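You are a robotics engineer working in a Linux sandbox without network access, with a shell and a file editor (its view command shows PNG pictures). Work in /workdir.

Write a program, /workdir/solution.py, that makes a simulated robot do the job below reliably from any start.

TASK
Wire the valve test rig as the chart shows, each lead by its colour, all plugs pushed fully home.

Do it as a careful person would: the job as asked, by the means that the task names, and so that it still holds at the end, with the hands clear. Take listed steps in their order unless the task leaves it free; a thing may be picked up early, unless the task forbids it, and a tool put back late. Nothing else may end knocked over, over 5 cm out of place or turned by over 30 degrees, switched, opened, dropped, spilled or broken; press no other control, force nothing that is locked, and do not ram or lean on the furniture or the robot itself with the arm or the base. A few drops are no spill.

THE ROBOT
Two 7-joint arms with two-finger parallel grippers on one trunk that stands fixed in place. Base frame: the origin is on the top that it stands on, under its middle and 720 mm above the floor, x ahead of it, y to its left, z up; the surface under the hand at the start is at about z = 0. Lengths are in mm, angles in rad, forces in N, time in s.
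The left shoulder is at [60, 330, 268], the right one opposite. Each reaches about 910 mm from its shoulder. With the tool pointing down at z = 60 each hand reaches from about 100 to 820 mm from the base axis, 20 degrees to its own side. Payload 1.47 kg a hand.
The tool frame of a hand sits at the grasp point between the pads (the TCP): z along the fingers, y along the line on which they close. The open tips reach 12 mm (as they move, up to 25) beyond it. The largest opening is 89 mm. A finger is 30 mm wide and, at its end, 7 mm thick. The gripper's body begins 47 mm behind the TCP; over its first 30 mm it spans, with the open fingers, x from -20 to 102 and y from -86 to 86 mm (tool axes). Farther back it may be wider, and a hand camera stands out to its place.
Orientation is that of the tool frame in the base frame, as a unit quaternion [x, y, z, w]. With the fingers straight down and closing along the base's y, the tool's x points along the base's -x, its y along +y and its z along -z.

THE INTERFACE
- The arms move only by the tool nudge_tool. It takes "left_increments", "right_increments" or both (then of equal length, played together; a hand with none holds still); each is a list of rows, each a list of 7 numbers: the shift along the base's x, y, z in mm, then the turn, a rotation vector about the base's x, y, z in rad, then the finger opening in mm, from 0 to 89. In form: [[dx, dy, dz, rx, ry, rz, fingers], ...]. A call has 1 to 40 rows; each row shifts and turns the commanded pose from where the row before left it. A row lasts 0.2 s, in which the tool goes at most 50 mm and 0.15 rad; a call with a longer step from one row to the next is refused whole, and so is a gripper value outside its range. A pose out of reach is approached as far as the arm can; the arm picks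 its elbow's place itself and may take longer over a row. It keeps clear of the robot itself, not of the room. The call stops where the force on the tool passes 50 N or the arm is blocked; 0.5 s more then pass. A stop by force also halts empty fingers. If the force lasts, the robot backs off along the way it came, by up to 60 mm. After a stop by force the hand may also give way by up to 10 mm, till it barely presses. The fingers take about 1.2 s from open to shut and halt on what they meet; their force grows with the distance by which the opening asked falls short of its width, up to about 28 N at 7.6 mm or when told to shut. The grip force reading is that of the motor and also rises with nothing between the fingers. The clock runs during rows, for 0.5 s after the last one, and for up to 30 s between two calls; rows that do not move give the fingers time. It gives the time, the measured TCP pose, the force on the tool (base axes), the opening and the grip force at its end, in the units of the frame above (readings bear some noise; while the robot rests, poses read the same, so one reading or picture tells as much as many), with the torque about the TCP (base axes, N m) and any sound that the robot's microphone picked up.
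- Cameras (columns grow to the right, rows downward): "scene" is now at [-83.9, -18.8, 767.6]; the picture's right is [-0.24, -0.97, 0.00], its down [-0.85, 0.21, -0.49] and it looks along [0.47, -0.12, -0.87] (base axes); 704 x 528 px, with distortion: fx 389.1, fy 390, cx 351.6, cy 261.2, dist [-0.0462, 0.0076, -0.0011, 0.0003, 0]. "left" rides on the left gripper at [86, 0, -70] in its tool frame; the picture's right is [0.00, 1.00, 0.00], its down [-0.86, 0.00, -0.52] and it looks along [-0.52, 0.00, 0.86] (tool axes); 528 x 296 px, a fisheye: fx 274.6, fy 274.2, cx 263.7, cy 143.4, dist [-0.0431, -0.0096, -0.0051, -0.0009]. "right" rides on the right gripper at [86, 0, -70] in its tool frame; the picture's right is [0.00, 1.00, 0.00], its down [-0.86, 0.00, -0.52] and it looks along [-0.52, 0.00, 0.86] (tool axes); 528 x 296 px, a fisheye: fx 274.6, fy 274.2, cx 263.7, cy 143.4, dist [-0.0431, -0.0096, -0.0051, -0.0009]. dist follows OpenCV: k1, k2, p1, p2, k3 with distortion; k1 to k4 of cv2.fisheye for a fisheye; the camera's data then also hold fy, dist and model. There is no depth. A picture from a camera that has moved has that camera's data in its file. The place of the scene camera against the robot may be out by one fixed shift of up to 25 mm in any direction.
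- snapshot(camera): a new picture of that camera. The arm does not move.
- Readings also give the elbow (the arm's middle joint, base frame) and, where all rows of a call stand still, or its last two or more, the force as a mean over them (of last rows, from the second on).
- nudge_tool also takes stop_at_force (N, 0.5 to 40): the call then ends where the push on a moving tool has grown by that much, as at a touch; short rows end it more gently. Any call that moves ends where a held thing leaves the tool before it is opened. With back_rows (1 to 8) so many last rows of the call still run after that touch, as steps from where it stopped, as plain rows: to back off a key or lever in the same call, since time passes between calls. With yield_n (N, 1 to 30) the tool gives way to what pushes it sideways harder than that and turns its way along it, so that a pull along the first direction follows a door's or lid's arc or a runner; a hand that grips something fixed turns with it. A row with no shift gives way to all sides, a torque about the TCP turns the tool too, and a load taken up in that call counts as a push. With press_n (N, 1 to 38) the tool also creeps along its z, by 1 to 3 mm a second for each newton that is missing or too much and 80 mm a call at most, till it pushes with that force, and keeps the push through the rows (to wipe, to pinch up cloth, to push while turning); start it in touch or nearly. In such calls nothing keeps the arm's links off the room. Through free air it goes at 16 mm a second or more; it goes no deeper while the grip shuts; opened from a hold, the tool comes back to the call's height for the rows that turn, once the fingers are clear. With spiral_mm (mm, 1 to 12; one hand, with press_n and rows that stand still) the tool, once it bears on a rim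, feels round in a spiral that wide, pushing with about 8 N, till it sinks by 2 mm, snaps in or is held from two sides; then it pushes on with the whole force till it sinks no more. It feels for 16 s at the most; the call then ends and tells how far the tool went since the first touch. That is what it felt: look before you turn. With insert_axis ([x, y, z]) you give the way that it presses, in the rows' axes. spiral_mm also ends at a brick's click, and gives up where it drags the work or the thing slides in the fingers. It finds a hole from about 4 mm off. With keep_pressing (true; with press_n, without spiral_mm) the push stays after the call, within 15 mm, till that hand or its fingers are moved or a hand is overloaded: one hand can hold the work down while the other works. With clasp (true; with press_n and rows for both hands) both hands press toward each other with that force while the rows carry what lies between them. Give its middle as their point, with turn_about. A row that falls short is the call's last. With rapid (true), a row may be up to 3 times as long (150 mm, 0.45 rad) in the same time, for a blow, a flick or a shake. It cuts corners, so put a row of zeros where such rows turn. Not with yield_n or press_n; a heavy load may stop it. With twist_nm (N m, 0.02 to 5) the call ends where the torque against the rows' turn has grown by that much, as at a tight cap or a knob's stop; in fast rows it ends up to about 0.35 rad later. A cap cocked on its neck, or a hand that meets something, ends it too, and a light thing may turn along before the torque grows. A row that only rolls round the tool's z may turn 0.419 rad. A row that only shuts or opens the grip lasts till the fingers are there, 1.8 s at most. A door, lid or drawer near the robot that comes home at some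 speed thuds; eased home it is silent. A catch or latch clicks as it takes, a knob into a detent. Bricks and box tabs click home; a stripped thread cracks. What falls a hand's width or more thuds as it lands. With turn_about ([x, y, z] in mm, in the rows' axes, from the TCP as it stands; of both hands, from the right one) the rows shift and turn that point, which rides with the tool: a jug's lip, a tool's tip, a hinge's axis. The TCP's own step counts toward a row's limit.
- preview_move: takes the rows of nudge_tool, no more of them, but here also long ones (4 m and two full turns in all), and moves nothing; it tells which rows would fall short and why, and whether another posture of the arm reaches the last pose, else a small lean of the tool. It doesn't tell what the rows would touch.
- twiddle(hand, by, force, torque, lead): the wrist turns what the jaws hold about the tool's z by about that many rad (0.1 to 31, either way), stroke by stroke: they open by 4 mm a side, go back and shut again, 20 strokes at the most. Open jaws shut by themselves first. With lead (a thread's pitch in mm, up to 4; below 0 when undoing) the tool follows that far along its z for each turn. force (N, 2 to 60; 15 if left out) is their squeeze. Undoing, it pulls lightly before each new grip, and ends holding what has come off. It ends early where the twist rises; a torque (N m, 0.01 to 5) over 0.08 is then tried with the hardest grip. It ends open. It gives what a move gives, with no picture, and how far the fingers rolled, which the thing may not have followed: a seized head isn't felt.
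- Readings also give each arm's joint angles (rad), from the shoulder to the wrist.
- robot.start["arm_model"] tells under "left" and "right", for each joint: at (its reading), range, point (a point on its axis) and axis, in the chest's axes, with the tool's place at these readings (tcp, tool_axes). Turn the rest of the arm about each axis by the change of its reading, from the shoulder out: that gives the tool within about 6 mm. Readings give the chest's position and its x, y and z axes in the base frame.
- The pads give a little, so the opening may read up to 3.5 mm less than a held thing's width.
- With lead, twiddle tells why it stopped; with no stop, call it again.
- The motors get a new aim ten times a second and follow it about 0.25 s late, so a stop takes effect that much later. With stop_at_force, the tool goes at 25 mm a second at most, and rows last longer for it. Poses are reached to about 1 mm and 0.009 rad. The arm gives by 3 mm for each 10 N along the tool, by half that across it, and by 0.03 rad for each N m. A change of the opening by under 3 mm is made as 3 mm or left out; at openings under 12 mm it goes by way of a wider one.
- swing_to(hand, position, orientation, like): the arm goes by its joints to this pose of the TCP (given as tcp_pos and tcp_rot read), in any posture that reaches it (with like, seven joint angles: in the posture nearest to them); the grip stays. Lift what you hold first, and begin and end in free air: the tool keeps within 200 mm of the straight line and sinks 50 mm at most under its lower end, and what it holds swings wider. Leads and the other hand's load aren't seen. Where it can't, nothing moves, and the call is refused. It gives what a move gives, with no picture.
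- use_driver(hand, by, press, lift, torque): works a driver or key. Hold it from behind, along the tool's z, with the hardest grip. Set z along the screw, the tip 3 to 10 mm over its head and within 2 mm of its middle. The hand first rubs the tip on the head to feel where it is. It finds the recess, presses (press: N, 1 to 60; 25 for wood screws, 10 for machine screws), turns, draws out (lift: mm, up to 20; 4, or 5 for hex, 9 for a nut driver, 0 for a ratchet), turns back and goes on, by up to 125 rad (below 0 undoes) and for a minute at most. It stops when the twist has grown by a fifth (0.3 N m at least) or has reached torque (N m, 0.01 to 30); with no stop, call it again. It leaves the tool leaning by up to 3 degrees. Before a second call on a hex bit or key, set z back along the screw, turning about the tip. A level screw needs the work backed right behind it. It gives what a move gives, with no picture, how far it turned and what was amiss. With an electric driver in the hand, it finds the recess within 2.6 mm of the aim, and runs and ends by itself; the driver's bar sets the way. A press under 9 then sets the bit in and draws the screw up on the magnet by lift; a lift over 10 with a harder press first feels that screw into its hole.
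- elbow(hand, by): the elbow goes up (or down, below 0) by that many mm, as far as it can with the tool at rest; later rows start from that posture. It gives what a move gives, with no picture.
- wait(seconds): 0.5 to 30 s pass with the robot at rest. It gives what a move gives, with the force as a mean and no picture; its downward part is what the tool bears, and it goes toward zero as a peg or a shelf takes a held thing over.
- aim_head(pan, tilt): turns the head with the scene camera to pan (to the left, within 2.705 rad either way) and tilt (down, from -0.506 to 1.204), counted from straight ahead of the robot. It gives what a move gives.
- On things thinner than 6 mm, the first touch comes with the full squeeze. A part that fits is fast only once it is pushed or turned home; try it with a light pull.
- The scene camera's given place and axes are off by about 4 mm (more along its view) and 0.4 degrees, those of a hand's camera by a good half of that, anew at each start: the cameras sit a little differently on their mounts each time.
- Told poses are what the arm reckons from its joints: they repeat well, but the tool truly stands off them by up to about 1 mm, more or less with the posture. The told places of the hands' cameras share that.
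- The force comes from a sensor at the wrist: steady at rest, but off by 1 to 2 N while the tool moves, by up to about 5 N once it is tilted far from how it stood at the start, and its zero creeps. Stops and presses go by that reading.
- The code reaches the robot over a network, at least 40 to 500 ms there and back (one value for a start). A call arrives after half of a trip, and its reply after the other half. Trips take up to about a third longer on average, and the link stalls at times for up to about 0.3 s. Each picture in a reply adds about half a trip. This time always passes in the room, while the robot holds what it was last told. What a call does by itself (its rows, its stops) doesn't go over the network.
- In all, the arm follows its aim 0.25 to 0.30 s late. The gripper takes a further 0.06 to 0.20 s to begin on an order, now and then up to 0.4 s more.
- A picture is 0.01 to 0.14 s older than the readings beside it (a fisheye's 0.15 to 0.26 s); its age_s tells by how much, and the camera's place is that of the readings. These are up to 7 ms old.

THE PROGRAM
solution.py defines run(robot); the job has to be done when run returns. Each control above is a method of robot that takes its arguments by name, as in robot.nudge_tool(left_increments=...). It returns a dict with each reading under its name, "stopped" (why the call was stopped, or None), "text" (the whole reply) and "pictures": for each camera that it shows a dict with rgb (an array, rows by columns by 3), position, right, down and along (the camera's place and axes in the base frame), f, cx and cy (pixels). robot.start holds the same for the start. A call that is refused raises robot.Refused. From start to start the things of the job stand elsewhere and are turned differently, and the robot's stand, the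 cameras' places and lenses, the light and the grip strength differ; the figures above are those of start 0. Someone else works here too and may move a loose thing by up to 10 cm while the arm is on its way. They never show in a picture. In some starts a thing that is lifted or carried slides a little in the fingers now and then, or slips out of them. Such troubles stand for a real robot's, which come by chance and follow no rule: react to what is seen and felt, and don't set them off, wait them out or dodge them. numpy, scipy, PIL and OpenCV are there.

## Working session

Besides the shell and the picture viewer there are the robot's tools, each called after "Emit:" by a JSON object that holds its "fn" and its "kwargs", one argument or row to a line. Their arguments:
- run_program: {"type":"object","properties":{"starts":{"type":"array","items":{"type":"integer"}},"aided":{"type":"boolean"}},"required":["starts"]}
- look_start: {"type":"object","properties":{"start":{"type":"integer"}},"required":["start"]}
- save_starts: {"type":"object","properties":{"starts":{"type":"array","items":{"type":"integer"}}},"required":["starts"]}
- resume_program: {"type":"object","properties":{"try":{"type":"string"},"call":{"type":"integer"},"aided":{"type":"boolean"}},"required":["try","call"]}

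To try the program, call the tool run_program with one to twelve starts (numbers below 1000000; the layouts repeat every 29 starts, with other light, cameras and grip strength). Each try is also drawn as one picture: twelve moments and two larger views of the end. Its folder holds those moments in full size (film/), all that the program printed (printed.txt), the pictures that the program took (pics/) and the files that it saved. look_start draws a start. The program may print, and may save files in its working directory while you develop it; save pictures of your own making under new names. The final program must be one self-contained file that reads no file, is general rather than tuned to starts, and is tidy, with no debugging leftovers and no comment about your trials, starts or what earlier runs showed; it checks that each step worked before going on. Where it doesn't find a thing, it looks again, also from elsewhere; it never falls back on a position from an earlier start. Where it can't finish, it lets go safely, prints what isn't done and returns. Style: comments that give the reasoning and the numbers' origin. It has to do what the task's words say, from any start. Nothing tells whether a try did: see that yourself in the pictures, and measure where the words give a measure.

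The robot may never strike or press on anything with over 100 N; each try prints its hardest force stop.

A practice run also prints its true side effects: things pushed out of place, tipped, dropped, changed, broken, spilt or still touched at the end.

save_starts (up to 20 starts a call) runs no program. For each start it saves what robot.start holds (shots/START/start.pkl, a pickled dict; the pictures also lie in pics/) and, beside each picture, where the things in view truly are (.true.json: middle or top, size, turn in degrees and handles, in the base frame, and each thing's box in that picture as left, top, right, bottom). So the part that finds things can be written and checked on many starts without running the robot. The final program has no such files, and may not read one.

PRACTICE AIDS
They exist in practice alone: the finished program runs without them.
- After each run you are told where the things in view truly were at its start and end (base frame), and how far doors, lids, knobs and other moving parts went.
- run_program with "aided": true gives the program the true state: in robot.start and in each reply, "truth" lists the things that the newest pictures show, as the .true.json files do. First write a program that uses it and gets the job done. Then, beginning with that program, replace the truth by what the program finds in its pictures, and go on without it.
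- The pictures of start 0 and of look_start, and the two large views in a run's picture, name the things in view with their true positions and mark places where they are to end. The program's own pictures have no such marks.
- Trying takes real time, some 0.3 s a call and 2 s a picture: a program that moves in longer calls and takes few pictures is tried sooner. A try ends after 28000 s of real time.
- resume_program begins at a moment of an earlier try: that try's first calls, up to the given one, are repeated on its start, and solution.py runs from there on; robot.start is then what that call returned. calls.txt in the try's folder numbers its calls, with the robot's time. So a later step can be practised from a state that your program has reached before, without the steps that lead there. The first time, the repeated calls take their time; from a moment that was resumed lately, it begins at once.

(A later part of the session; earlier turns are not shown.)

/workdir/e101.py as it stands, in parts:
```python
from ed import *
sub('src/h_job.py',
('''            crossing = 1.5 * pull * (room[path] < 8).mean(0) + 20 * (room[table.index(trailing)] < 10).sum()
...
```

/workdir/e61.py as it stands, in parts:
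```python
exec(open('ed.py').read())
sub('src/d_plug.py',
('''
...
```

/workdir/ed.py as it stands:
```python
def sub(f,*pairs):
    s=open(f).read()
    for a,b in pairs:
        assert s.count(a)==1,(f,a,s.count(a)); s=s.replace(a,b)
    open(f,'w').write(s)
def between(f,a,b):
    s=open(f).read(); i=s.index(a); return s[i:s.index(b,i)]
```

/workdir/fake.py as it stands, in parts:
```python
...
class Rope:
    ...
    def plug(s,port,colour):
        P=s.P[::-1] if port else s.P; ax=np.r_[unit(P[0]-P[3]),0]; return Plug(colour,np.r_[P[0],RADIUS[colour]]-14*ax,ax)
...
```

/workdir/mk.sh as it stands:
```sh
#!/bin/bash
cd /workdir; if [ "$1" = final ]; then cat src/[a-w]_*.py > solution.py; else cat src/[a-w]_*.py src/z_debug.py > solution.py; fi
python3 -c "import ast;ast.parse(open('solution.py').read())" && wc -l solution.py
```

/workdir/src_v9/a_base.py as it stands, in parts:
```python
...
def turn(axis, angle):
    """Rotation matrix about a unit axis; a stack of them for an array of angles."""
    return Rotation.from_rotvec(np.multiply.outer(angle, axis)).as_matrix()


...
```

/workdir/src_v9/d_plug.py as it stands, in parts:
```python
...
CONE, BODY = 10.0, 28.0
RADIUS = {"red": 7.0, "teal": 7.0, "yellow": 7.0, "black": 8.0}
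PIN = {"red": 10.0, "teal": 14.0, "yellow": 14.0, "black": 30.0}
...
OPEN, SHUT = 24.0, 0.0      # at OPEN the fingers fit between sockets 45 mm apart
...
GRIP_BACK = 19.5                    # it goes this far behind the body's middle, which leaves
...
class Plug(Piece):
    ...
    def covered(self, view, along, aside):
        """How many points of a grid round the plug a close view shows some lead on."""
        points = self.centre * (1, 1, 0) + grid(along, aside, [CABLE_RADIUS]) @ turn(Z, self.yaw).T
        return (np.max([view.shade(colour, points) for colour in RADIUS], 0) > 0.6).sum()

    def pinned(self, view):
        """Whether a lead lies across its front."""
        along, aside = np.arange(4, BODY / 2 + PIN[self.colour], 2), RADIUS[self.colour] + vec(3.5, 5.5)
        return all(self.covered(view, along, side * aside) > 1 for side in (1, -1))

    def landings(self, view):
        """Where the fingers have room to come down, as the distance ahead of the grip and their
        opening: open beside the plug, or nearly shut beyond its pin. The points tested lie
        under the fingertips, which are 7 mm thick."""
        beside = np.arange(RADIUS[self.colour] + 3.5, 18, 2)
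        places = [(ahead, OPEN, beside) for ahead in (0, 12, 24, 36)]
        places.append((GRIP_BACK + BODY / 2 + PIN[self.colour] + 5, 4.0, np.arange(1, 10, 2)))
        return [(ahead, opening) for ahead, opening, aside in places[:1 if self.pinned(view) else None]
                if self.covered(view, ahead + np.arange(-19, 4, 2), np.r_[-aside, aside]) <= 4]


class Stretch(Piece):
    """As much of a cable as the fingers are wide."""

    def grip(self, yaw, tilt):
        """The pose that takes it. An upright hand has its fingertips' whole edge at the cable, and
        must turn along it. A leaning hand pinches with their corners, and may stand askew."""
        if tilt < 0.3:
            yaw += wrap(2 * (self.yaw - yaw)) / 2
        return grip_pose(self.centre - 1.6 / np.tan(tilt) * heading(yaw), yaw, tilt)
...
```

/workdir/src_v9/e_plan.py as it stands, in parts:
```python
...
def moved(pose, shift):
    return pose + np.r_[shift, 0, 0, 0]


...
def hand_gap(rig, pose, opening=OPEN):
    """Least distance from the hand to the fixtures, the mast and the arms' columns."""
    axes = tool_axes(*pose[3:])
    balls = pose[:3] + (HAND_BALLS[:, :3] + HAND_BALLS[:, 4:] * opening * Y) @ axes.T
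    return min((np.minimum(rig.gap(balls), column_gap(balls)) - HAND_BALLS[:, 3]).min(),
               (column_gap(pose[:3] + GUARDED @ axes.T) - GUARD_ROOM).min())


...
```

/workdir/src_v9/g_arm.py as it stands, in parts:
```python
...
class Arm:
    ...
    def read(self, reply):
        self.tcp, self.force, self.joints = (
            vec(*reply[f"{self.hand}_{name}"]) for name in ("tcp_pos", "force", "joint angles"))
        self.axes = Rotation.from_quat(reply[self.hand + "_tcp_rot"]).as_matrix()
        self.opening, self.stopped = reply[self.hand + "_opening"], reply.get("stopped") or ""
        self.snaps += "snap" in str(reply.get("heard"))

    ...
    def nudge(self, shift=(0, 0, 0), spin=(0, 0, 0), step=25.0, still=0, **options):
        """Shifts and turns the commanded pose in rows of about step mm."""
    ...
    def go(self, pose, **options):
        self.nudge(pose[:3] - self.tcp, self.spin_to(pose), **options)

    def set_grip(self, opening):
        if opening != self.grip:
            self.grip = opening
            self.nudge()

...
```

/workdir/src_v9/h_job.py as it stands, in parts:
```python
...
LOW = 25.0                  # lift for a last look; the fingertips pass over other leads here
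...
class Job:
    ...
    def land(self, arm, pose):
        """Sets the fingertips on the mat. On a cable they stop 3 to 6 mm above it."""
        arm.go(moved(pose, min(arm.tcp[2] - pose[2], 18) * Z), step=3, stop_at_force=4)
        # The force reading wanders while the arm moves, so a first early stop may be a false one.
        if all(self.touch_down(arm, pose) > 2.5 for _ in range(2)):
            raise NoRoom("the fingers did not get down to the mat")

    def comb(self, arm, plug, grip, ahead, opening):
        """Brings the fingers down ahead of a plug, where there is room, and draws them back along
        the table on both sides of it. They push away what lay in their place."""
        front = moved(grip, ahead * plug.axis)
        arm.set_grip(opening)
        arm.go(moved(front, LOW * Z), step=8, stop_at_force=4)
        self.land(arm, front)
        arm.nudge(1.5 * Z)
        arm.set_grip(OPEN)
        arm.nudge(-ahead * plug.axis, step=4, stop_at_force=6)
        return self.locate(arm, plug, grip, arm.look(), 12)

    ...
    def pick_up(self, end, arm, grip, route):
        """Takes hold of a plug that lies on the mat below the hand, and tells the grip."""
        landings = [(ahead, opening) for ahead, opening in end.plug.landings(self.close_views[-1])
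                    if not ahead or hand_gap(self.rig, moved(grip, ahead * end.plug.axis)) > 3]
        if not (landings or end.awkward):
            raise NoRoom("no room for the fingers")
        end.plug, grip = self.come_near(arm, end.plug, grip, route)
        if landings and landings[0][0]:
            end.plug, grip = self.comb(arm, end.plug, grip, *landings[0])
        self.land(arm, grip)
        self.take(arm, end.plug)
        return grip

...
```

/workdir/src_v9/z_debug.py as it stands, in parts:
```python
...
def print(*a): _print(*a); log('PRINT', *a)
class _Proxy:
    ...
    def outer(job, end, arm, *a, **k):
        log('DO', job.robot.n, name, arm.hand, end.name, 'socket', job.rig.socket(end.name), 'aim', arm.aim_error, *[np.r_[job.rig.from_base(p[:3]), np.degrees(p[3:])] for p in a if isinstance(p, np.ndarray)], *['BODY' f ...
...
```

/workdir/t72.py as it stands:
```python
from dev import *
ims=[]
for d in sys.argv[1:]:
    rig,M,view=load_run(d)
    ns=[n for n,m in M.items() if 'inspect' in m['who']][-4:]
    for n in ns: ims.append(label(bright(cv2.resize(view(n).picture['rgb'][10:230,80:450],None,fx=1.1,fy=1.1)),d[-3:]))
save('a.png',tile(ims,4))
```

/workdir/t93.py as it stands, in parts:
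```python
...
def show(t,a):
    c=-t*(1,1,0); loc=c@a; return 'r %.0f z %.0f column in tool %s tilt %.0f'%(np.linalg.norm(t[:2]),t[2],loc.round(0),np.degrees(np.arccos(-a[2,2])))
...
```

```bash
cd /workdir && cat > e2.py <<'E'
exec(open('ed.py').read())
sub('src/d_plug.py',(between('src/d_plug.py','    def landings(self, view):','class Stretch'),'''    def landings(self, view):
        """Where the fingers have room to come down, as a shift from the grip and their opening:
        open beside the plug, with 1 mm of play left on one side, farther ahead, or nearly shut
        beyond its pin. The points tested lie under the fingertips, which are 7 mm thick, but not
        where the plug itself would show."""
        radius, play = RADIUS[self.colour], OPEN / 2 - RADIUS[self.colour] - 1
        places = [(0, aside, OPEN) for aside in (0, play, -play)]
        if not self.pinned(view):
            places += [(ahead, 0, OPEN) for ahead in (12, 24, 36)]
            places.append((GRIP_BACK + BODY / 2 + PIN[self.colour] + 5, 0, 4.0))
        for ahead, aside, opening in places:
            under = aside + np.outer((1, -1), opening / 2 + np.arange(-1.5, 7, 2))
            under = under[(abs(under) > radius + 3) | (opening < OPEN)]
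            if self.covered(view, ahead + np.arange(-19, 4, 2), under) <= 4:
                yield turn(Z, self.yaw) @ (ahead, aside, 0), opening


'''))
sub('src/h_job.py',('''    def comb(self, arm, plug, grip, ahead, opening):
        """Brings the fingers down ahead of a plug, where there is room, and draws them back along
        the table on both sides of it. They push away what lay in their place."""
        front = moved(grip, ahead * plug.axis)
        arm.set_grip(opening)
        arm.go(moved(front, LOW * Z), step=8, stop_at_force=4)
        self.land(arm, front)
        arm.nudge(1.5 * Z)
        arm.set_grip(OPEN)
        arm.nudge(-ahead * plug.axis, step=4, stop_at_force=6)
''','''    def comb(self, arm, plug, grip, shift, opening):
        """Brings the fingers down near a plug, where there is room, and draws them along the
        table to both sides of it. They push away what lay in their place."""
        arm.set_grip(opening)
        arm.go(moved(grip, shift + LOW * Z), step=8, stop_at_force=4)
        self.land(arm, moved(grip, shift))
        arm.nudge(1.5 * Z)
        arm.set_grip(OPEN)
        arm.nudge(-shift, step=4, stop_at_force=6)
'''),('''        landings = [(ahead, opening) for ahead, opening in end.plug.landings(self.close_views[-1])
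                    if not ahead or hand_gap(self.rig, moved(grip, ahead * end.plug.axis)) > 3]
''','''        landings = [(shift, opening) for shift, opening in end.plug.landings(self.close_views[-1])
                    if not shift.any() or hand_gap(self.rig, moved(grip, shift)) > 3]
'''),('''        if landings and landings[0][0]:
''','''        if landings and landings[0][0].any():
'''))
E
python3 e2.py && cat res1.sh && sed -n 1,60p src/a_base.py && cat > t107.py <<'E'
exec(open('t106.py').read().split("if __name__")[0])
def variants(p,view): return dict(l=[(*np.round(turn(Z,-p.yaw)@s)[:2].astype(int).tolist(),) for s,o in p.landings(view)])
if __name__=='__main__':
    ds=sorted(glob.glob('runs/05[01]_*'))
    with mp.Pool(4) as P: R=sum(P.map(pairs,ds),[])
    for r in R:
        if r['l'][:1]!=[(0,0)] or r['comb'] or 'down' in r['res']: print(r['d'],r['hv'],r['col'],'comb' if r['comb'] else '    ',r['l'],r['res'][:40])
E
python3 t107.py
```

```text
#!/bin/bash
# res1.sh RUN N ROUNDS
./mk.sh >/dev/null; python mkresume.py $1 $2; echo "ROUNDS = $3" >> solution.py
"""Wires the valve test rig as its chart shows.

The rig is found by its coloured sockets, and each hand camera is calibrated on its own fingers.
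Then the work goes in rounds: both arms stand back, the three cameras survey the mat, and one arm
makes one move. It picks up a plug and pushes it into its socket until it snaps, or it first tows
the lead to where the plug can be gripped. Each move is checked by sight and by feel. One that
fails is undone, and the next survey decides anew. Last, every plug is inspected from close by.

Lengths are in mm, angles in rad and forces in N. The sizes of the rig, the leads and the robot's
parts were measured in camera pictures. Where the rig and the leads are is always seen afresh.
"""
from contextlib import suppress
from functools import cached_property, lru_cache
from itertools import islice, permutations, product

import cv2
import numpy as np
from scipy import ndimage, optimize, sparse
from scipy.sparse import csgraph
from scipy.spatial.distance import cdist
from scipy.spatial.transform import Rotation

HANDS = ("left", "right")
SIDE = {"left": 1.0, "right": -1.0}
X, Y, Z = np.eye(3)


def vec(*values):
    return np.array(values, float)


def unit(v):
    return v / np.linalg.norm(v, axis=-1, keepdims=True)


def wrap(angle):
    return (angle + np.pi) % (2 * np.pi) - np.pi


def turn(axis, angle):
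    """Rotation matrix about a unit axis; a stack of them for an array of angles."""
    return Rotation.from_rotvec(np.multiply.outer(angle, axis)).as_matrix()


def heading(yaw):
    return vec(np.cos(yaw), np.sin(yaw), 0.0)


def box_distance(points, boxes):
    """Distance to the nearest of several boxes, each given by its low and high corner."""
    gaps = (points[..., k, None] - np.clip(points[..., k, None], *boxes[:, :, k].T) for k in range(3))
    return np.sqrt(sum(gap ** 2 for gap in gaps).min(-1))


def behind_boxes(points, eye, boxes):
    """Whether any box stands between the eye and each point."""
    share = (boxes - points[:, None, None]) / (eye - points + 1e-9)[:, None, None]
    return (np.maximum(share.min(2).max(2), 0) < np.minimum(share.max(2).min(2), 1)).any(1)


050_start208 454 red comb [(0, -4), (49, 0)] ok
050_start208 514 black comb [(24, 0), (36, 0), (68, 0)] ok
050_start208 614 black      [(36, 0)] no room for the fingers
050_start210 301 black      [(68, 0)] no room for the fingers
050_start213 560 red      [(0, -4), (12, 0), (24, 0), (36, 0), (48, 0)] the fingers did not get down to the mat
050_start214 212 black comb [(68, 0)] ok
050_start214 371 black      [(0, 0), (0, 3), (0, -3), (12, 0), (24, 0)] the fingers did not get down to the mat
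050_start214 591 red      [] no room for the fingers
050_start215 134 black comb [(12, 0), (24, 0), (36, 0), (68, 0)] ok
050_start215 491 red      [(0, 0), (0, 4), (0, -4), (12, 0), (24, 0), (36, 0), (48, 0)] the fingers did not get down to the mat
050_start216 120 red      [(0, -4)] no room for the fingers
050_start216 315 yellow      [(0, 0), (0, 4)] the fingers did not get down to the mat
050_start216 749 black      [(0, 0), (0, -3), (12, 0), (24, 0), (36, 0), (69, 0)] the fingers did not get down to the mat
050_start219 362 teal      [(0, 0), (0, 4), (0, -4), (52, 0)] the fingers did not get down to the mat
050_start219 531 red comb [(12, 0), (24, 0), (36, 0), (48, 0)] ok
050_start222 183 black comb [(12, 0), (24, 0), (36, 0), (69, 0)] ok
050_start222 388 teal      [(0, 0), (0, 4), (0, -4), (12, 0)] the fingers did not get down to the mat
050_start225 481 red comb [(24, 0), (36, 0), (48, 0)] the fingers did not get down to the mat
050_start225 633 black      [(69, 0)] no room for the fingers
050_start225 688 black comb [(12, 0), (24, 0), (36, 0), (68, 0)] the fingers did not get down to the mat
051_start211 699 teal      [(0, 4)] no room for the fingers
051_start217 45 red comb [(36, 0)] no way on for the right arm
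051_start217 78 red comb [(48, 0)] ok
051_start217 336 red comb [(0, 4), (36, 0), (49, 0)] ok
051_start217 461 red      [(49, 0)] no room for the fingers
051_start217 621 red comb [(24, 0), (36, 0), (49, 0)] the fingers did not get down to the mat
051_start218 99 red      [] no room for the fingers
051_start218 263 red comb [(36, 0), (48, 0)] the plug did not go into its socket
051_start224 270 teal comb [(12, 0), (24, 0), (36, 0), (52, 0)] the lead is not where it was seen
051_start224 297 teal comb [(12, 0), (24, 0), (36, 0), (52, 0)] ok
051_start224 457 red      [(48, 0)] no room for the fingers
051_start224 505 red comb [(0, 4), (48, 0)] the fingers did not get down to the mat
051_start224 670 black comb [(36, 0), (69, 0)] the fingers did not take hold cleanly
051_start224 851 teal      [(0, 0), (0, 4), (12, 0), (24, 0), (36, 0), (52, 0)] the fingers did not get down to the mat
051_start224 909 red comb [(0, -4), (24, 0), (36, 0), (49, 0)] the fingers did not get down to the mat
051_start224 933 teal comb [(0, 4), (24, 0), (36, 0), (52, 0)] the fingers did not get down to the mat
051_start224 957 red comb [(0, -4), (24, 0), (36, 0), (48, 0)] the fingers did not get down to the mat
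051_start224 981 teal      [(0, 4), (12, 0), (24, 0), (36, 0), (53, 0)] the fingers did not get down to the mat
051_start226 246 black comb [(0, 3), (12, 0), (24, 0), (36, 0), (68, 0)] ok
051_start226 570 red comb [(0, -4), (36, 0), (48, 0)] the fingers did not get down to the mat
051_start232 544 black      [(0, 3), (24, 0), (36, 0), (68, 0)] ok
051_start233 328 black      [(0, 3), (12, 0), (24, 0), (36, 0), (68, 0)] ok
```

```bash
cd /workdir && ./res1.sh runs/051_start224 897 8; tail -c 300 solution.py; cat mkresume.py; sed -n 895,900p runs/051_start224/calls.txt | cut -c1-150
```

```text
vey, Job.prepare = _s, _p
def run(robot):
    p = _Proxy(robot); p.info = None
    try: _run(p)
    except Exception: log(_tb.format_exc()); _print("CRASH", _tb.format_exc()[-150:])
    finally: _pk.dump(dict(meta=p.meta, info=p.info, states=p.states), open('meta.pkl', 'wb'))
ROUNDS = 50
ROUNDS = 8
import pickle,sys
st=pickle.load(open(f'runs/{sys.argv[1]}/meta.pkl','rb'))['states'][int(sys.argv[2])]
open('solution.py','a').write(f"\nRESUME = {pickle.dumps(st)!r}\n")
895 1181.2 s swing_to
896 1183.2 s swing_to
897 1185.4 s swing_to
898 1185.5 s snapshot
899 1186.5 s nudge_tool
900 1186.6 s snapshot
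Traceback (most recent call last):
  File "/workdir/mkresume.py", line 2, in <module>
    st=pickle.load(open(f'runs/{sys.argv[1]}/meta.pkl','rb'))['states'][int(sys.argv[2])]
                   ~~~~^^^^^^^^^^^^^^^^^^^^^^^^^^^^^^^^^^^^^
FileNotFoundError: [Errno 2] No such file or directory: 'runs/runs/051_start224/meta.pkl'
```

```bash
cd /workdir && ./res1.sh 051_start224 897 8; tail -c 100 solution.py; grep -c RESUME solution.py
```

```text
8b\xf5\xbf\x87D\xe7J\x18W\xc6?\x00\x00\x00\x00\x00\x00\x00\x00\x94t\x94bah\x8bK\x00ueu.'
ROUNDS = 8
2
```

Emit:
{"fn": "resume_program", "kwargs": {
  "try": "051_start224",
  "call": 897
}}

```text
start 224: the program ran to its end; ended at 1541 s after 257 calls; force stops 0; side effects: none; picture: runs/052_start224/film.png
truly, at the start (base frame, mm): black lead middle [275.0, -302.0, 3.0]; black plug middle [279.0, -113.0, 8.0], turned 8.0 degrees; black plug middle [269.0, -490.0, 8.0], turned 84.0 degrees; black lead middle [171.0, 122.0, 3.0]; black plug middle [112.0, -57.0, 8.0], turned 147.0 degrees; black plug middle [228.0, 302.0, 8.0], turned 154.0 degrees; red lead middle [383.0, 143.0, 3.0]; red plug middle [388.0, -35.0, 7.0], turned 178.0 degrees; red plug middle [375.0, 321.0, 7.0], turned 5.0 degrees; red lead middle [195.0, -212.0, 3.0]; red plug middle [204.0, -34.0, 7.0], turned 51.0 degrees; red plug middle [184.0, -390.0, 7.0], turned 35.0 degrees; teal lead middle [358.0, 217.0, 7.0]; teal plug middle [313.0, 42.0, 7.0], turned 168.0 degrees; teal plug middle [387.0, 395.0, 7.0], turned -10.0 degrees; yellow lead middle [260.0, -208.0, 4.0]
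truly, at the end (base frame, mm): black lead middle [321.0, -196.0, 21.0]; black plug middle [419.0, -105.0, 40.0], turned -86.0 degrees; black plug middle [419.0, -265.0, 40.0], turned -91.0 degrees; black lead middle [325.0, 91.0, 35.0]; black plug middle [419.0, -15.0, 40.0], turned 93.0 degrees; black plug middle [419.0, 190.0, 40.0], turned -89.0 degrees; red lead middle [313.0, 99.0, 34.0]; red plug middle [409.0, 74.0, 40.0], turned -89.0 degrees; red plug middle [409.0, 145.0, 40.0], turned -92.0 degrees; red lead middle [319.0, -148.0, 26.0]; red plug middle [409.0, -60.0, 40.0], turned 75.0 degrees; red plug middle [409.0, -220.0, 40.0], turned -93.0 degrees; teal lead middle [339.0, 153.0, 33.0]; teal plug middle [411.0, 30.0, 40.0], turned -97.0 degrees; teal plug middle [411.0, 277.0, 40.0], turned -90.0 degrees; yellow lead middle [326.0, -253.0, 27.0]
VALVE A HEAT: the fingers did not get down to the mat
LIGHT POWER: the fingers did not get down to the mat
VALVE A HEAT: the fingers did not get down to the mat
LIGHT POWER: the fingers did not get down to the mat
All twelve plugs are home.
```

```bash
cd /workdir && grep -vE 'swing|survey<|snap scene|push<|\[0\. 0\. 0\.\]' runs/052_start224/log.txt | cut -c1-175 | head -110
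```

```text
RIG [424.1 -37.9   0. ] -0.08594366926962344 [ 7.5 -1.9 -3. ] [array([ 1.2, -0.9,  4.7]), array([ 0.5, -1.3,  7.7])]
SURVEY 0 VAHEAT:(-141,252,45|0.95) LIGHTPOWER:(-159,266,58|0.81)
DO 5 connect left VALVE A HEAT socket [424.4 144.6  40. ] aim [-1.3 -0.1 -0. ] [-148.9  244.1   27.8   45.    14.     0. ]
11 hover<connect snap left
14 come_near<pick_up snap left
15 t1204 comb<pick_up l nudge stop [ 2.6 -2.3 -0. ] -> [277.  205.7  52.9] [ 45.8   0.3 -13.8] F [0.3 0.7 0. ] M [-10   0   0] op 24.3 g 0.0 gap 104 q4 3.01 q7 -1.20 Q 0.80,-0
16 t1205 land<comb l nudge stop [ 0.5  0.2 -7.1] -> [278.4 205.8  45.8] [ 45.9  -0.3 -13.9] F [ 0.   0.8 -0.1] M [-12  -4   0] op 24.3 g 0.0 gap 102 q4 3.02 q7 -1.17 Q 0.77,-0
17 t1208 touch_down<<genexpr> l nudge stop [ -0.9   0.1 -22. ] -> [277.8 206.1  30.8] [ 45.3   0.  -14.2] F [0.1 0.8 0. ] M [-11  -2  -1] op 24.3 g 0.0 gap 102 q4 3.01 q7 -1.1
18 t1209 touch_down<<genexpr> l nudge stop [-0.3 -0.2 -7. ] -> [277.8 206.1  30.9] [ 45.5   0.  -14.2] F [0.  0.6 0. ] M [-10  -5  -1] op 24.3 g 0.1 gap 102 q4 3.01 q7 -1.11 Q
PRINT VALVE A HEAT: the fingers did not get down to the mat
19 t1210 let_go<work l nudge [ 0.  0. 25.] -> [277.5 206.2  55.3] [ 45.4  -0.  -14.1] F [ 0.1  0.8 -0.4] M [-10  -4  -1] op 24.3 g 0.1 gap 102 q4 3.02 q7 -1.21 Q 0.79,-0.41,-0
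SURVEY 24 VAHEAT:(-142,252,46|0.95) LIGHTPOWER:(-163,268,60|0.85)
DO 29 connect left LIGHT POWER socket [424.6 277.1  40. ] aim [-1.3 -0.1 -0. ] [-167.3  260.2   27.1   60.    10.     0. ]
35 hover<connect snap left
38 come_near<pick_up snap left
39 t1236 land<pick_up l nudge stop [ 0.2  1.1 -7.6] -> [256.1 226.4  44.3] [ 60.8   0.1 -10. ] F [-0.1  0.6  0.2] M [-9 -6 -1] op 24.3 g 0.1 gap 112 q4 3.06 q7 -0.97 Q 0.96,-0
40 t1238 touch_down<<genexpr> l nudge stop [  0.1  -1.  -21.2] -> [256.6 225.1  37.7] [ 60.8  -0.  -10. ] F [-0.7  0.7  0.9] M [-13  -5  -1] op 24.3 g 0.0 gap 112 q4 3.06 q7 -
41 t1239 touch_down<<genexpr> l nudge stop [ -0.4   0.3 -14.6] -> [256.7 225.2  37.6] [ 60.8   0.1 -10. ] F [-0.1  0.8  0.2] M [-10  -3   0] op 24.3 g 0.1 gap 112 q4 3.06 q7 -
PRINT LIGHT POWER: the fingers did not get down to the mat
42 t1240 let_go<work l nudge [ 0.  0. 25.] -> [256.1 225.9  62.1] [ 60.8  -0.  -10. ] F [0.  0.5 0.1] M [-9 -4  0] op 24.3 g 0.1 gap 112 q4 3.06 q7 -1.00 Q 0.96,-0.59,-0.47,3.
SURVEY 47 VAHEAT:(-141,251,45|0.95) LIGHTPOWER:(-162,268,61|0.84)
DO 52 connect left VALVE A HEAT socket [424.4 144.6  40. ] aim [-1.3 -0.1 -0. ] [-148.4  243.5   27.8   45.    14.     0. ]
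58 hover<connect snap left
61 come_near<pick_up snap left
62 t1266 land<pick_up l nudge stop [ 0.2  0.4 -7.2] -> [275.4 207.6  45.6] [ 45.1  -0.1 -14. ] F [-0.2  0.7  0.1] M [-10  -6  -2] op 24.3 g 0.1 gap 100 q4 3.03 q7 -1.19 Q 0.77
63 t1268 touch_down<<genexpr> l nudge stop [  0.3   0.5 -21.8] -> [275.7 207.4  31. ] [ 45.   -0.1 -14. ] F [0.5 0.8 1. ] M [-7  1  0] op 24.3 g 0.1 gap 100 q4 3.02 q7 -1.13 Q
64 t1270 touch_down<<genexpr> l nudge stop [ 0.   0.7 -7.2] -> [276.  207.3  30.9] [ 45.   -0.1 -14. ] F [0.2 0.8 0.8] M [-10  -2  -1] op 24.3 g 0.0 gap 100 q4 3.02 q7 -1.13 Q
PRINT VALVE A HEAT: the fingers did not get down to the mat
65 t1271 let_go<work l nudge [ 0.  0. 25.] -> [275.8 207.5  56. ] [ 45.    0.3 -13.9] F [0.2 0.4 0.1] M [-9 -2  0] op 24.3 g 0.0 gap 102 q4 3.02 q7 -1.23 Q 0.79,-0.42,-0.19,3.
SURVEY 70 VAHEAT:(-141,252,46|0.95) LIGHTPOWER:(-164,269,61|0.86)
DO 75 connect left LIGHT POWER socket [424.6 277.1  40. ] aim [-1.3 -0.1 -0. ] [-168.4  261.2   27.1   60.7   10.     0. ]
81 hover<connect snap left
84 come_near<pick_up snap left
85 t1297 land<pick_up l nudge stop [ 0.7  1.1 -7.2] -> [255.5 226.6  44.8] [ 61.5   0.1 -10.1] F [-0.2  0.7  0.2] M [-10  -5   0] op 24.3 g 0.0 gap 111 q4 3.06 q7 -0.96 Q 0.95
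86 t1299 touch_down<<genexpr> l nudge stop [ -0.2  -0.1 -21.7] -> [255.7 226.3  30.7] [ 61.5  -0.  -10.1] F [-0.2  0.7  0.4] M [-11  -3   1] op 24.3 g 0.1 gap 111 q4 3.07 q7 -
87 t1300 touch_down<<genexpr> l nudge stop [-0.4  0.2 -7.6] -> [255.6 226.3  30.8] [ 61.5  -0.  -10.1] F [-0.2  1.   0.4] M [-13  -3   0] op 24.3 g 0.1 gap 110 q4 3.07 q7 -0.9
PRINT LIGHT POWER: the fingers did not get down to the mat
88 t1302 let_go<work l nudge [ 0.  0. 25.] -> [255.  226.   55.7] [ 61.4  -0.1 -10.1] F [0.3 0.7 0.1] M [-10  -1   1] op 24.3 g 0.0 gap 110 q4 3.06 q7 -0.98 Q 0.96,-0.56,-0.47
SURVEY 93 VAHEAT:(-139,252,44|0.96) LIGHTPOWER:(-164,269,61|0.86)
DO 98 tow left VALVE A HEAT socket [424.4 144.6  40. ] aim [-1.3 -0.1 -0. ] [-168.6  218.6   26.3  228.5    5.7    0. ] [-144.6  210.7   26.3  228.5    5.7    0. ]
106 hover<tow snap left
109 come_near<tow snap left
110 t1335 land<tow l nudge stop [-0.1  0.6 -7.1] -> [253.2 184.   43.6] [-135.3    0.4   -5.5] F [0.  0.8 0.3] M [-10  -4   2] op 17.1 g 0.2 gap 61 q4 3.02 q7 1.09 Q 0.41,-0.3
111 t1338 touch_down<<genexpr> l nudge stop [ -0.3  -0.4 -21.3] -> [253.2 183.8  28.7] [-134.7   -0.2   -5.9] F [-0.1  1.1  1.3] M [-10  -1   2] op 17.5 g 0.0 gap 62 q4 3.02 q
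113 t1341 lift<tow l nudge stop [ 0.  0. 25.] -> [252.6 184.3  53.6] [-134.7   -0.2   -5.9] F [0.2 0.9 0. ] M [-12  -1   0] op 3.4 g 28.6 gap 63 q4 3.01 q7 1.10 Q 0.40,-0.42,0
116 t1346 touch_down<tow l nudge stop [ -0.1   0.4 -23. ] -> [280.3 172.7  28.6] [-131.9   -0.    -5.6] F [0.  1.1 0.5] M [-12  -6   1] op 3.4 g 28.5 gap 81 q4 2.93 q7 1.12 Q 
118 t1349 let_go<work l nudge [ 0.  0. 25.] -> [279.1 173.4  53.2] [-131.9    0.1   -5.7] F [0.1 0.7 0.1] M [-10  -3   1] op 17.5 g 0.1 gap 82 q4 2.93 q7 1.15 Q 0.35,-0.30,0.2
SURVEY 124 VAHEAT:(-115,243,39|0.96) LIGHTPOWER:(-165,271,61|0.84)
DO 129 connect left VALVE A HEAT socket [424.4 144.6  40. ] aim [-1.3 -0.1 -0. ] [-123.1  235.9   27.8   39.3   14.     0. ]
136 hover<connect snap left
139 come_near<pick_up snap left
140 t1379 land<pick_up l nudge stop [ 5.6  0.5 -7.4] -> [302.1 199.9  45. ] [ 38.7  -0.  -13.9] F [0.2 0.7 0.4] M [-10   0   1] op 23.6 g 0.1 gap 114 q4 2.96 q7 -1.32 Q 0.69,-
141 t1382 touch_down<<genexpr> l nudge stop [ -0.8   0.7 -21.2] -> [300.7 201.2  28.1] [ 38.7  -0.  -13.9] F [-0.3  1.2  1.2] M [-11  -3   0] op 23.6 g 0.0 gap 113 q4 2.96 q7 
143 t1385 lift<connect l nudge stop [ 0.  0. 25.] -> [299.9 201.7  52.4] [ 38.7  -0.2 -14.3] F [0.1 0.8 0. ] M [-11  -2  -1] op 14.1 g 28.1 gap 110 q4 2.97 q7 -1.34 Q 0.70,-0.
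153 t1396 insert<connect l nudge [  0.7  -0.2 -33.8] -> [372.9 144.6  62.1] [ -0.1  -0.1 -13.7] F [-0.1  0.8  0.1] M [-9 -4 -2] op 14.1 g 27.9 gap 118 q4 2.77 q7 -2.12 Q 0.90,
154 t1397 insert<connect l nudge stop [ 9.2  0.  -0.3] -> [382.3 144.4  61.7] [ -0.1  -0.1 -14.3] F [0.  0.8 0.2] M [-11  -3  -1] op 14.1 g 27.8 gap 112 q4 2.75 q7 -2.13 Q 0.8
155 t1399 insert<connect l nudge [2.3 0.2 0.1] -> [384.3 144.7  61.5] [ -0.2   0.5 -13.7] F [0.1 0.8 0. ] M [-10  -3  -2] op 14.1 g 27.7 gap 109 q4 2.74 q7 -2.15 Q 0.90,-0.07,
167 t1414 connect<work l nudge [ 0.  0. 25.] -> [398.3 144.2  86. ] [ -0.2   0.1 -13.8] F [0.2 0.7 0.3] M [-11  -1  -2] op 23.6 g 0.1 gap 118 q4 2.70 q7 -2.24 Q 0.90,-0.12,-0.
SURVEY 172 LIGHTPOWER:(-166,271,59|0.83)
DO 177 tow left LIGHT POWER socket [424.6 277.1  40. ] aim [-1. -0.  0.] [-188.8  213.3   26.3  250.4    5.7    0. ] [-212.8  205.3   26.3  250.4    5.7    0. ]
186 hover<tow snap left
189 come_near<tow snap left
190 t1448 land<tow l nudge stop [ 0.2  0.2 -7.2] -> [229.8 178.3  44.4] [-108.2   -0.3   -5.7] F [0.  0.8 0.4] M [-10  -4   1] op 16.7 g 0.0 gap 140 q4 3.06 q7 2.45 Q 1.38,-0.
191 t1450 touch_down<<genexpr> l nudge stop [  0.3  -0.6 -22.1] -> [230.4 177.1  26.7] [-108.6   -0.2   -5.8] F [-0.2  0.6  0.8] M [-9 -6  0] op 16.7 g 0.0 gap 143 q4 3.06 q7 
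193 t1454 lift<tow l nudge stop [ 0.  0. 25.] -> [230.  177.6  51.2] [-108.6   -0.2   -5.8] F [-0.3  0.5  0.2] M [-6 -9  1] op 3.0 g 27.4 gap 139 q4 3.06 q7 2.43 Q 1.35,-0.72,
196 t1459 touch_down<tow l nudge stop [  0.1  -0.2 -22.9] -> [211.2 167.9  28.4] [-109.6    0.2   -5.6] F [-0.3  0.7  0.3] M [-9 -8  2] op 3.0 g 27.6 gap 143 q4 3.07 q7 2.65 Q
198 t1461 let_go<work l nudge [ 0.  0. 25.] -> [211.5 167.7  53.4] [-109.5    0.3   -5.7] F [-0.2  0.8  0.2] M [-12  -8   2] op 17.1 g 0.1 gap 138 q4 3.07 q7 2.60 Q 1.48,-0.88
SURVEY 205 LIGHTPOWER:(-184,262,60|0.83)
DO 210 connect left LIGHT POWER socket [424.6 277.1  40. ] aim [-1. -0.  0.] [-188.4  253.9   27.1   60.    10.     0. ]
217 hover<connect snap left
220 come_near<pick_up snap left
221 t1495 land<pick_up l nudge stop [ 0.7  0.9 -6.7] -> [235.4 218.3  45.7] [59.7  0.2 -9.9] F [-0.2  0.7  0.4] M [-10  -4   0] op 24.3 g 0.2 gap 140 q4 3.05 q7 -0.67 Q 1.45,-
222 t1498 touch_down<<genexpr> l nudge stop [ -0.7   0.1 -22.6] -> [234.3 218.8  27.6] [60.3  0.3 -9.8] F [-0.3  0.6  0.8] M [-11  -4   0] op 24.3 g 0.1 gap 142 q4 3.06 q7 -0.
224 t1501 lift<connect l nudge stop [ 0.  0. 25.] -> [233.8 219.   52.6] [60.3  0.2 -9.9] F [0.  0.8 0.5] M [-12  -3   0] op 14.1 g 27.8 gap 136 q4 3.06 q7 -0.68 Q 1.42,-0.81,
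236 t1514 insert<connect l nudge [  1.    0.2 -34.5] -> [371.1 277.5  60.7] [ -0.1   0.4 -10.1] F [-0.1  0.7  0.2] M [-10  -4   0] op 14.1 g 27.6 gap 125 q4 2.90 q7 -2.48 Q 0.
237 t1516 insert<connect l nudge stop [ 9.5 -0.3  0. ] -> [381.4 277.3  60.3] [ -0.1   0.4 -10.1] F [0.  0.4 0. ] M [-6 -4  1] op 14.1 g 28.1 gap 118 q4 2.87 q7 -2.51 Q 0.83,-
238 t1517 insert<connect l nudge [ 1.7 -0.1  0.4] -> [382.9 277.   61.1] [-0.  -0.3 -9.6] F [0.  0.7 0. ] M [-11  -3   0] op 14.1 g 27.5 gap 118 q4 2.86 q7 -2.54 Q 0.85,-0.27,
252 t1535 connect<work l nudge [ 0.  0. 25.] -> [401.  277.6  86.1] [-0.2 -0.2 -9.8] F [0.  0.9 0.3] M [-13  -2  -1] op 23.6 g 0.0 gap 127 q4 2.80 q7 -2.58 Q 0.86,-0.32,-0.79,
PRINT All twelve plugs are home.
```

```bash
cd /workdir && rm -rf src_v10 && cp -r src src_v10 && ./mk.sh final && (python3 -m pyflakes solution.py 2>&1 | head; awk 'length>104{print FILENAME": "FNR": "length}' solution.py; grep -nE 'open\(|pickle|imread|imwrite|truth|RESUME|log\(["'"'"']|start [0-9]|trial|debug|TODO' solution.py; md5sum solution.py); cat src/a_base.py | sed -n 60,200p; cat src/c_rig.py
```

```text
1823 solution.py
python3.13: No module named pyflakes
d9d166dd69416b1da0c332ec4b90d582  solution.py

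def segment_distance(points, a, b):
    along = np.clip(((points - a) * (b - a)).sum(-1) / (((b - a) ** 2).sum(-1) + 1e-9), 0, 1)
    return np.linalg.norm(points - a - along[..., None] * (b - a), axis=-1)


def tool_axes(yaw, tilt, roll=0.0):
    """Tool frame for a plug that points along yaw: the fingers close across it and lean
    forward by tilt, the camera is behind it, and roll leans the hand about the plug."""
    return turn(Z, yaw) @ turn(X, roll) @ turn(Y, -tilt) @ np.diag([-1.0, 1.0, -1.0])


# ---------------------------------------------------------------------------- kinematics

# Link offsets with all joints at zero, read off robot.start["arm_model"]. The joints turn
# about z, y, z, y, z, y, z; on the left arm the z joints count the other way.
UPPER_ARM = vec(52.5, 0.0, 293.0)
FOREARM = vec(-77.5, 0.0, 342.5)
WRIST_TO_TCP = vec(-76.0, 0.0, 246.9)
# The joints' ranges, from the same source.
JOINT_LOW = vec(-3.054, -2.024, -3.054, -0.052, -3.054, -1.658, -3.054)
JOINT_HIGH = vec(3.054, 2.059, 3.054, 3.159, 3.054, 3.106, 3.054)


def shoulder(hand):
    return vec(60.0, 330.0 * SIDE[hand], 268.0)


def forward(hand, joints):
    """Elbow, wrist, TCP and tool axes for rows of seven joint angles."""
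    q = np.atleast_2d(joints) * np.where(np.arange(7) % 2, 1.0, -SIDE[hand])
    frame = turn(Z, q[:, 0]) @ turn(Y, q[:, 1]) @ turn(Z, q[:, 2])
    elbow = shoulder(hand) + frame @ UPPER_ARM
    frame = frame @ turn(Y, q[:, 3])
    wrist = elbow + frame @ FOREARM
    frame = frame @ turn(Z, q[:, 4]) @ turn(Y, q[:, 5])
    return elbow, wrist, wrist + frame @ WRIST_TO_TCP, frame @ turn(Z, q[:, 6] + np.pi)


def postures(hand, tcp, axes, step=0.05):
    """All postures that reach a pose, sampled over the last joint. That joint fixes the wrist
    point, the wrist's distance fixes the elbow's bend, and the arm then swivels about the
    shoulder-wrist line until the axes of joints 5 and 6 are square."""
    sign = -SIDE[hand]
    q7 = np.arange(-2.95, 2.951, step)
    frame6 = axes @ turn(Z, -np.pi - sign * q7)
    line = tcp - frame6 @ WRIST_TO_TCP - shoulder(hand)
    a, b = np.linalg.norm(UPPER_ARM), np.linalg.norm(FOREARM)
    cos_bend = ((line ** 2).sum(1) - a * a - b * b) / (2 * a * b)
    q4 = (np.arccos(np.clip(cos_bend, -1, 1)) + np.arctan2(UPPER_ARM[0], UPPER_ARM[2])
          - np.arctan2(FOREARM[0], FOREARM[2]))
    bend = turn(Y, q4)
    along, local = unit(line), unit(UPPER_ARM + bend @ FOREARM)
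    normal = np.cross(local, Y)
    axis5, axis6 = bend[:, :, 2], frame6[:, :, 1]
    lengthwise = (axis6 * along).sum(1)
    e1 = unit(axis6 - lengthwise[:, None] * along)
    cos_swivel = (-(axis5 * local).sum(1) * lengthwise
                  / ((axis5 * normal).sum(1) * (axis6 * e1).sum(1)))
    solvable = (abs(cos_bend) < 1) & (abs(cos_swivel) < 1)
    sin_swivel = np.sqrt(np.clip(1 - cos_swivel ** 2, 0, 1))
    found = []
    for way in (1, -1):
        n = cos_swivel[:, None] * e1 + way * sin_swivel[:, None] * np.cross(along, e1)
        frame3 = (np.stack([along, np.cross(n, along), n], 2)
                  @ np.stack([local, np.broadcast_to(Y, local.shape), normal], 1))
        rest = (frame3 @ bend).transpose(0, 2, 1) @ frame6
        for lean in (1, -1):
            q = np.stack([sign * np.arctan2(lean * frame3[:, 1, 2], lean * frame3[:, 0, 2]),
                          lean * np.arccos(np.clip(frame3[:, 2, 2], -1, 1)),
                          sign * np.arctan2(lean * frame3[:, 2, 1], -lean * frame3[:, 2, 0]),
                          q4,
                          sign * np.arctan2(-rest[:, 0, 1], rest[:, 1, 1]),
                          np.arctan2(-rest[:, 2, 0], rest[:, 2, 2]),
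                          q7], 1)
            found.append(q[solvable & ((q > JOINT_LOW + 0.04) & (q < JOINT_HIGH - 0.04)).all(1)])
    return np.concatenate(found)


# ------------------------------------------------------------------------------- the rig

# Sockets by their labels, as (place along the rig from the controller's middle, to the left;
# colour). Neighbours in one housing are 45 mm apart.
SOCKETS = {
    "LIGHT POWER": (315.0, "teal"), "VALVE A DRIVE": (227.5, "black"),
    "VALVE A HEAT": (182.5, "red"), "HEAT A": (112.5, "red"), "LIGHT": (67.5, "teal"),
    "DRIVE A": (22.5, "black"), "HEAT B": (-22.5, "red"), "DRIVE B": (-67.5, "black"),
    "TRIGGER": (-112.5, "yellow"), "VALVE B HEAT": (-182.5, "red"),
    "VALVE B DRIVE": (-227.5, "black"), "CAMERA TRIGGER": (-315.0, "yellow"),
}
# The chart: controller socket, and the unit's port that its lead goes to.
CHART = (("DRIVE A", "VALVE A DRIVE"), ("DRIVE B", "VALVE B DRIVE"), ("HEAT A", "VALVE A HEAT"),
         ("HEAT B", "VALVE B HEAT"), ("LIGHT", "LIGHT POWER"), ("TRIGGER", "CAMERA TRIGGER"))
SOCKET_HEIGHT, DISC_RADIUS = 40.0, 11.0

# Fixed things as boxes (low corner, high corner) in the rig's frame.
FIXTURES = np.array([
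    [[-13, -385, 0], [110, 385, 2]],         # base plate, lower than it is: it may be touched
    [[0, 280, 0], [60, 350, 88]],            # light
    [[0, 158, 0], [60, 252, 122]],           # valve A
    [[22, 168, 0], [50, 240, 190]],          # its syringe and knob
    [[0, -137, 0], [100, 137, 103]],         # controller
    [[0, -252, 0], [60, -158, 122]],         # valve B
    [[22, -242, 0], [50, -170, 190]],        # its syringe and knob
    [[0, -350, 0], [60, -280, 130]],         # camera
    [[110, -215, 0], [300, 215, 500]],       # chart
    [[290, -900, 0], [900, 900, 2000]],      # wall behind
    [[-900, -900, 0], [900, -595, 2000]],    # wall on the right
    [[-300, 640, 0], [300, 1200, 60]],       # work on the next bench
    [[-60, 740, 0], [300, 1200, 400]],       # its chart
], float)
# The scene camera's mast in the base frame: foot, bracket and post.
MAST = np.array([[[-55, -52, 0], [52, 52, 85]], [[-130, -30, 80], [76, 30, 120]],
                 [[-130, -25, 120], [5, 25, 900]]], float)


class Rig:
    """The rig's frame: origin on the table under the middle of the controller's face,
    x into the sockets."""

    def __init__(self, x, y, yaw=0.0):
        self.origin, self.yaw, self.axes = vec(x, y, 0.0), yaw, turn(Z, yaw)
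        self.inward = self.axes[:, 0]
        self.boxes = FIXTURES       # the seated plugs join these

    def to_base(self, points):
        return self.origin + np.asarray(points, float) @ self.axes.T

    def from_base(self, points):
        return (points - self.origin) @ self.axes

    def socket(self, name):
        return self.to_base([0.0, SOCKETS[name][0], SOCKET_HEIGHT])

    def gap(self, points):
        """Distance from points to the nearest fixed thing."""
        return np.minimum(box_distance(self.from_base(points), self.boxes), box_distance(points, MAST))

    def in_sight(self, view, points):
        """False where a fixed thing stands before a point."""
        return ~(behind_boxes(points, view.position, MAST[:2])
                 | behind_boxes(self.from_base(points), self.from_base(view.position), self.boxes))


def disc_contrast(view, places, edge):
    """For rows of (x, y, z, yaw) of the rig: the summed contrast of the eight coloured socket
    discs, between rings that run edge mm inside and outside their rims."""
    angle = np.arange(12) * np.pi / 6
    ring = np.multiply.outer([DISC_RADIUS - edge, DISC_RADIUS + edge],
                             [np.cos(angle), np.sin(angle)]).transpose(1, 0, 2)
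    x, y, z, yaw = places.T[:, :, None, None]
    total = 0
    for offset, colour in SOCKETS.values():
        if colour != "black":
            along = offset + ring[0]
            points = np.stack([x - along * np.sin(yaw), y + along * np.cos(yaw),
                               z + SOCKET_HEIGHT + ring[1]], -1)
            shade = view.shade(colour, points).mean(-1)
            total = total + shade[:, 0] - shade[:, 1]
    return total


def find_rig(views, near=None):
    """The rig that fits the socket discs in these views best, or None if few of them fit."""
    def fit(edge):
        return lambda places: sum(disc_contrast(view, np.insert(places, 2, 0, 1), edge)
                                  for view in views)

    if near is None:        # wherever the arms could work on it, in steps of half a disc's radius
        places = grid(np.arange(300, 520, 5), np.arange(-340, 260, 5), [0])
    else:
        places = grid(*[np.arange(-45, 46, 3)] * 2, [0]) + np.r_[near.origin[:2], near.yaw]
    best, score = climb(fit(4), places[fit(4)(places).argmax()], (2, 2, 0.015), 2)
    if score < 1.8:         # a disc that shows well counts nearly 1
        return None
    return Rig(*climb(fit(1.5), best, (1, 1, 0.006))[0])


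def scene_mount(picture, rig):
    """The shift of the scene camera's place that puts the socket discs where the rig is. The
    search covers the 25 mm by which that place may be out, and the error of its axes."""
    view = View(picture)

    def fit(edge):
        return lambda places: disc_contrast(view, np.insert(places, 3, rig.yaw, 1), edge)

    places = rig.origin + grid(*[np.arange(-36, 37, 4)] * 3)
    seen = climb(fit(2.5), places[fit(4)(places).argmax()], (2, 2, 2), 3)[0]
    return (rig.origin - seen) @ view.axes
```

```bash
cd /workdir && python3 t72.py runs/051_*; ls runs | sed 's/.*start//' | sort -n | uniq | tr '\n' ' '
```

```text
0 1 2 3 4 5 6 7 8 9 11 13 16 18 19 22 116 117 118 119 121 122 123 124 126 127 128 130 145 146 147 148 149 150 151 152 154 155 156 157 158 159 160 161 162 163 164 165 166 167 168 169 170 171 172 173 174 175 176 177 178 179 180 181 183 196 207 208 209 210 211 212 213 214 215 216 217 218 219 220 221 222 223 224 225 226 232 233 234 235 
```

View /workdir/v/a.png

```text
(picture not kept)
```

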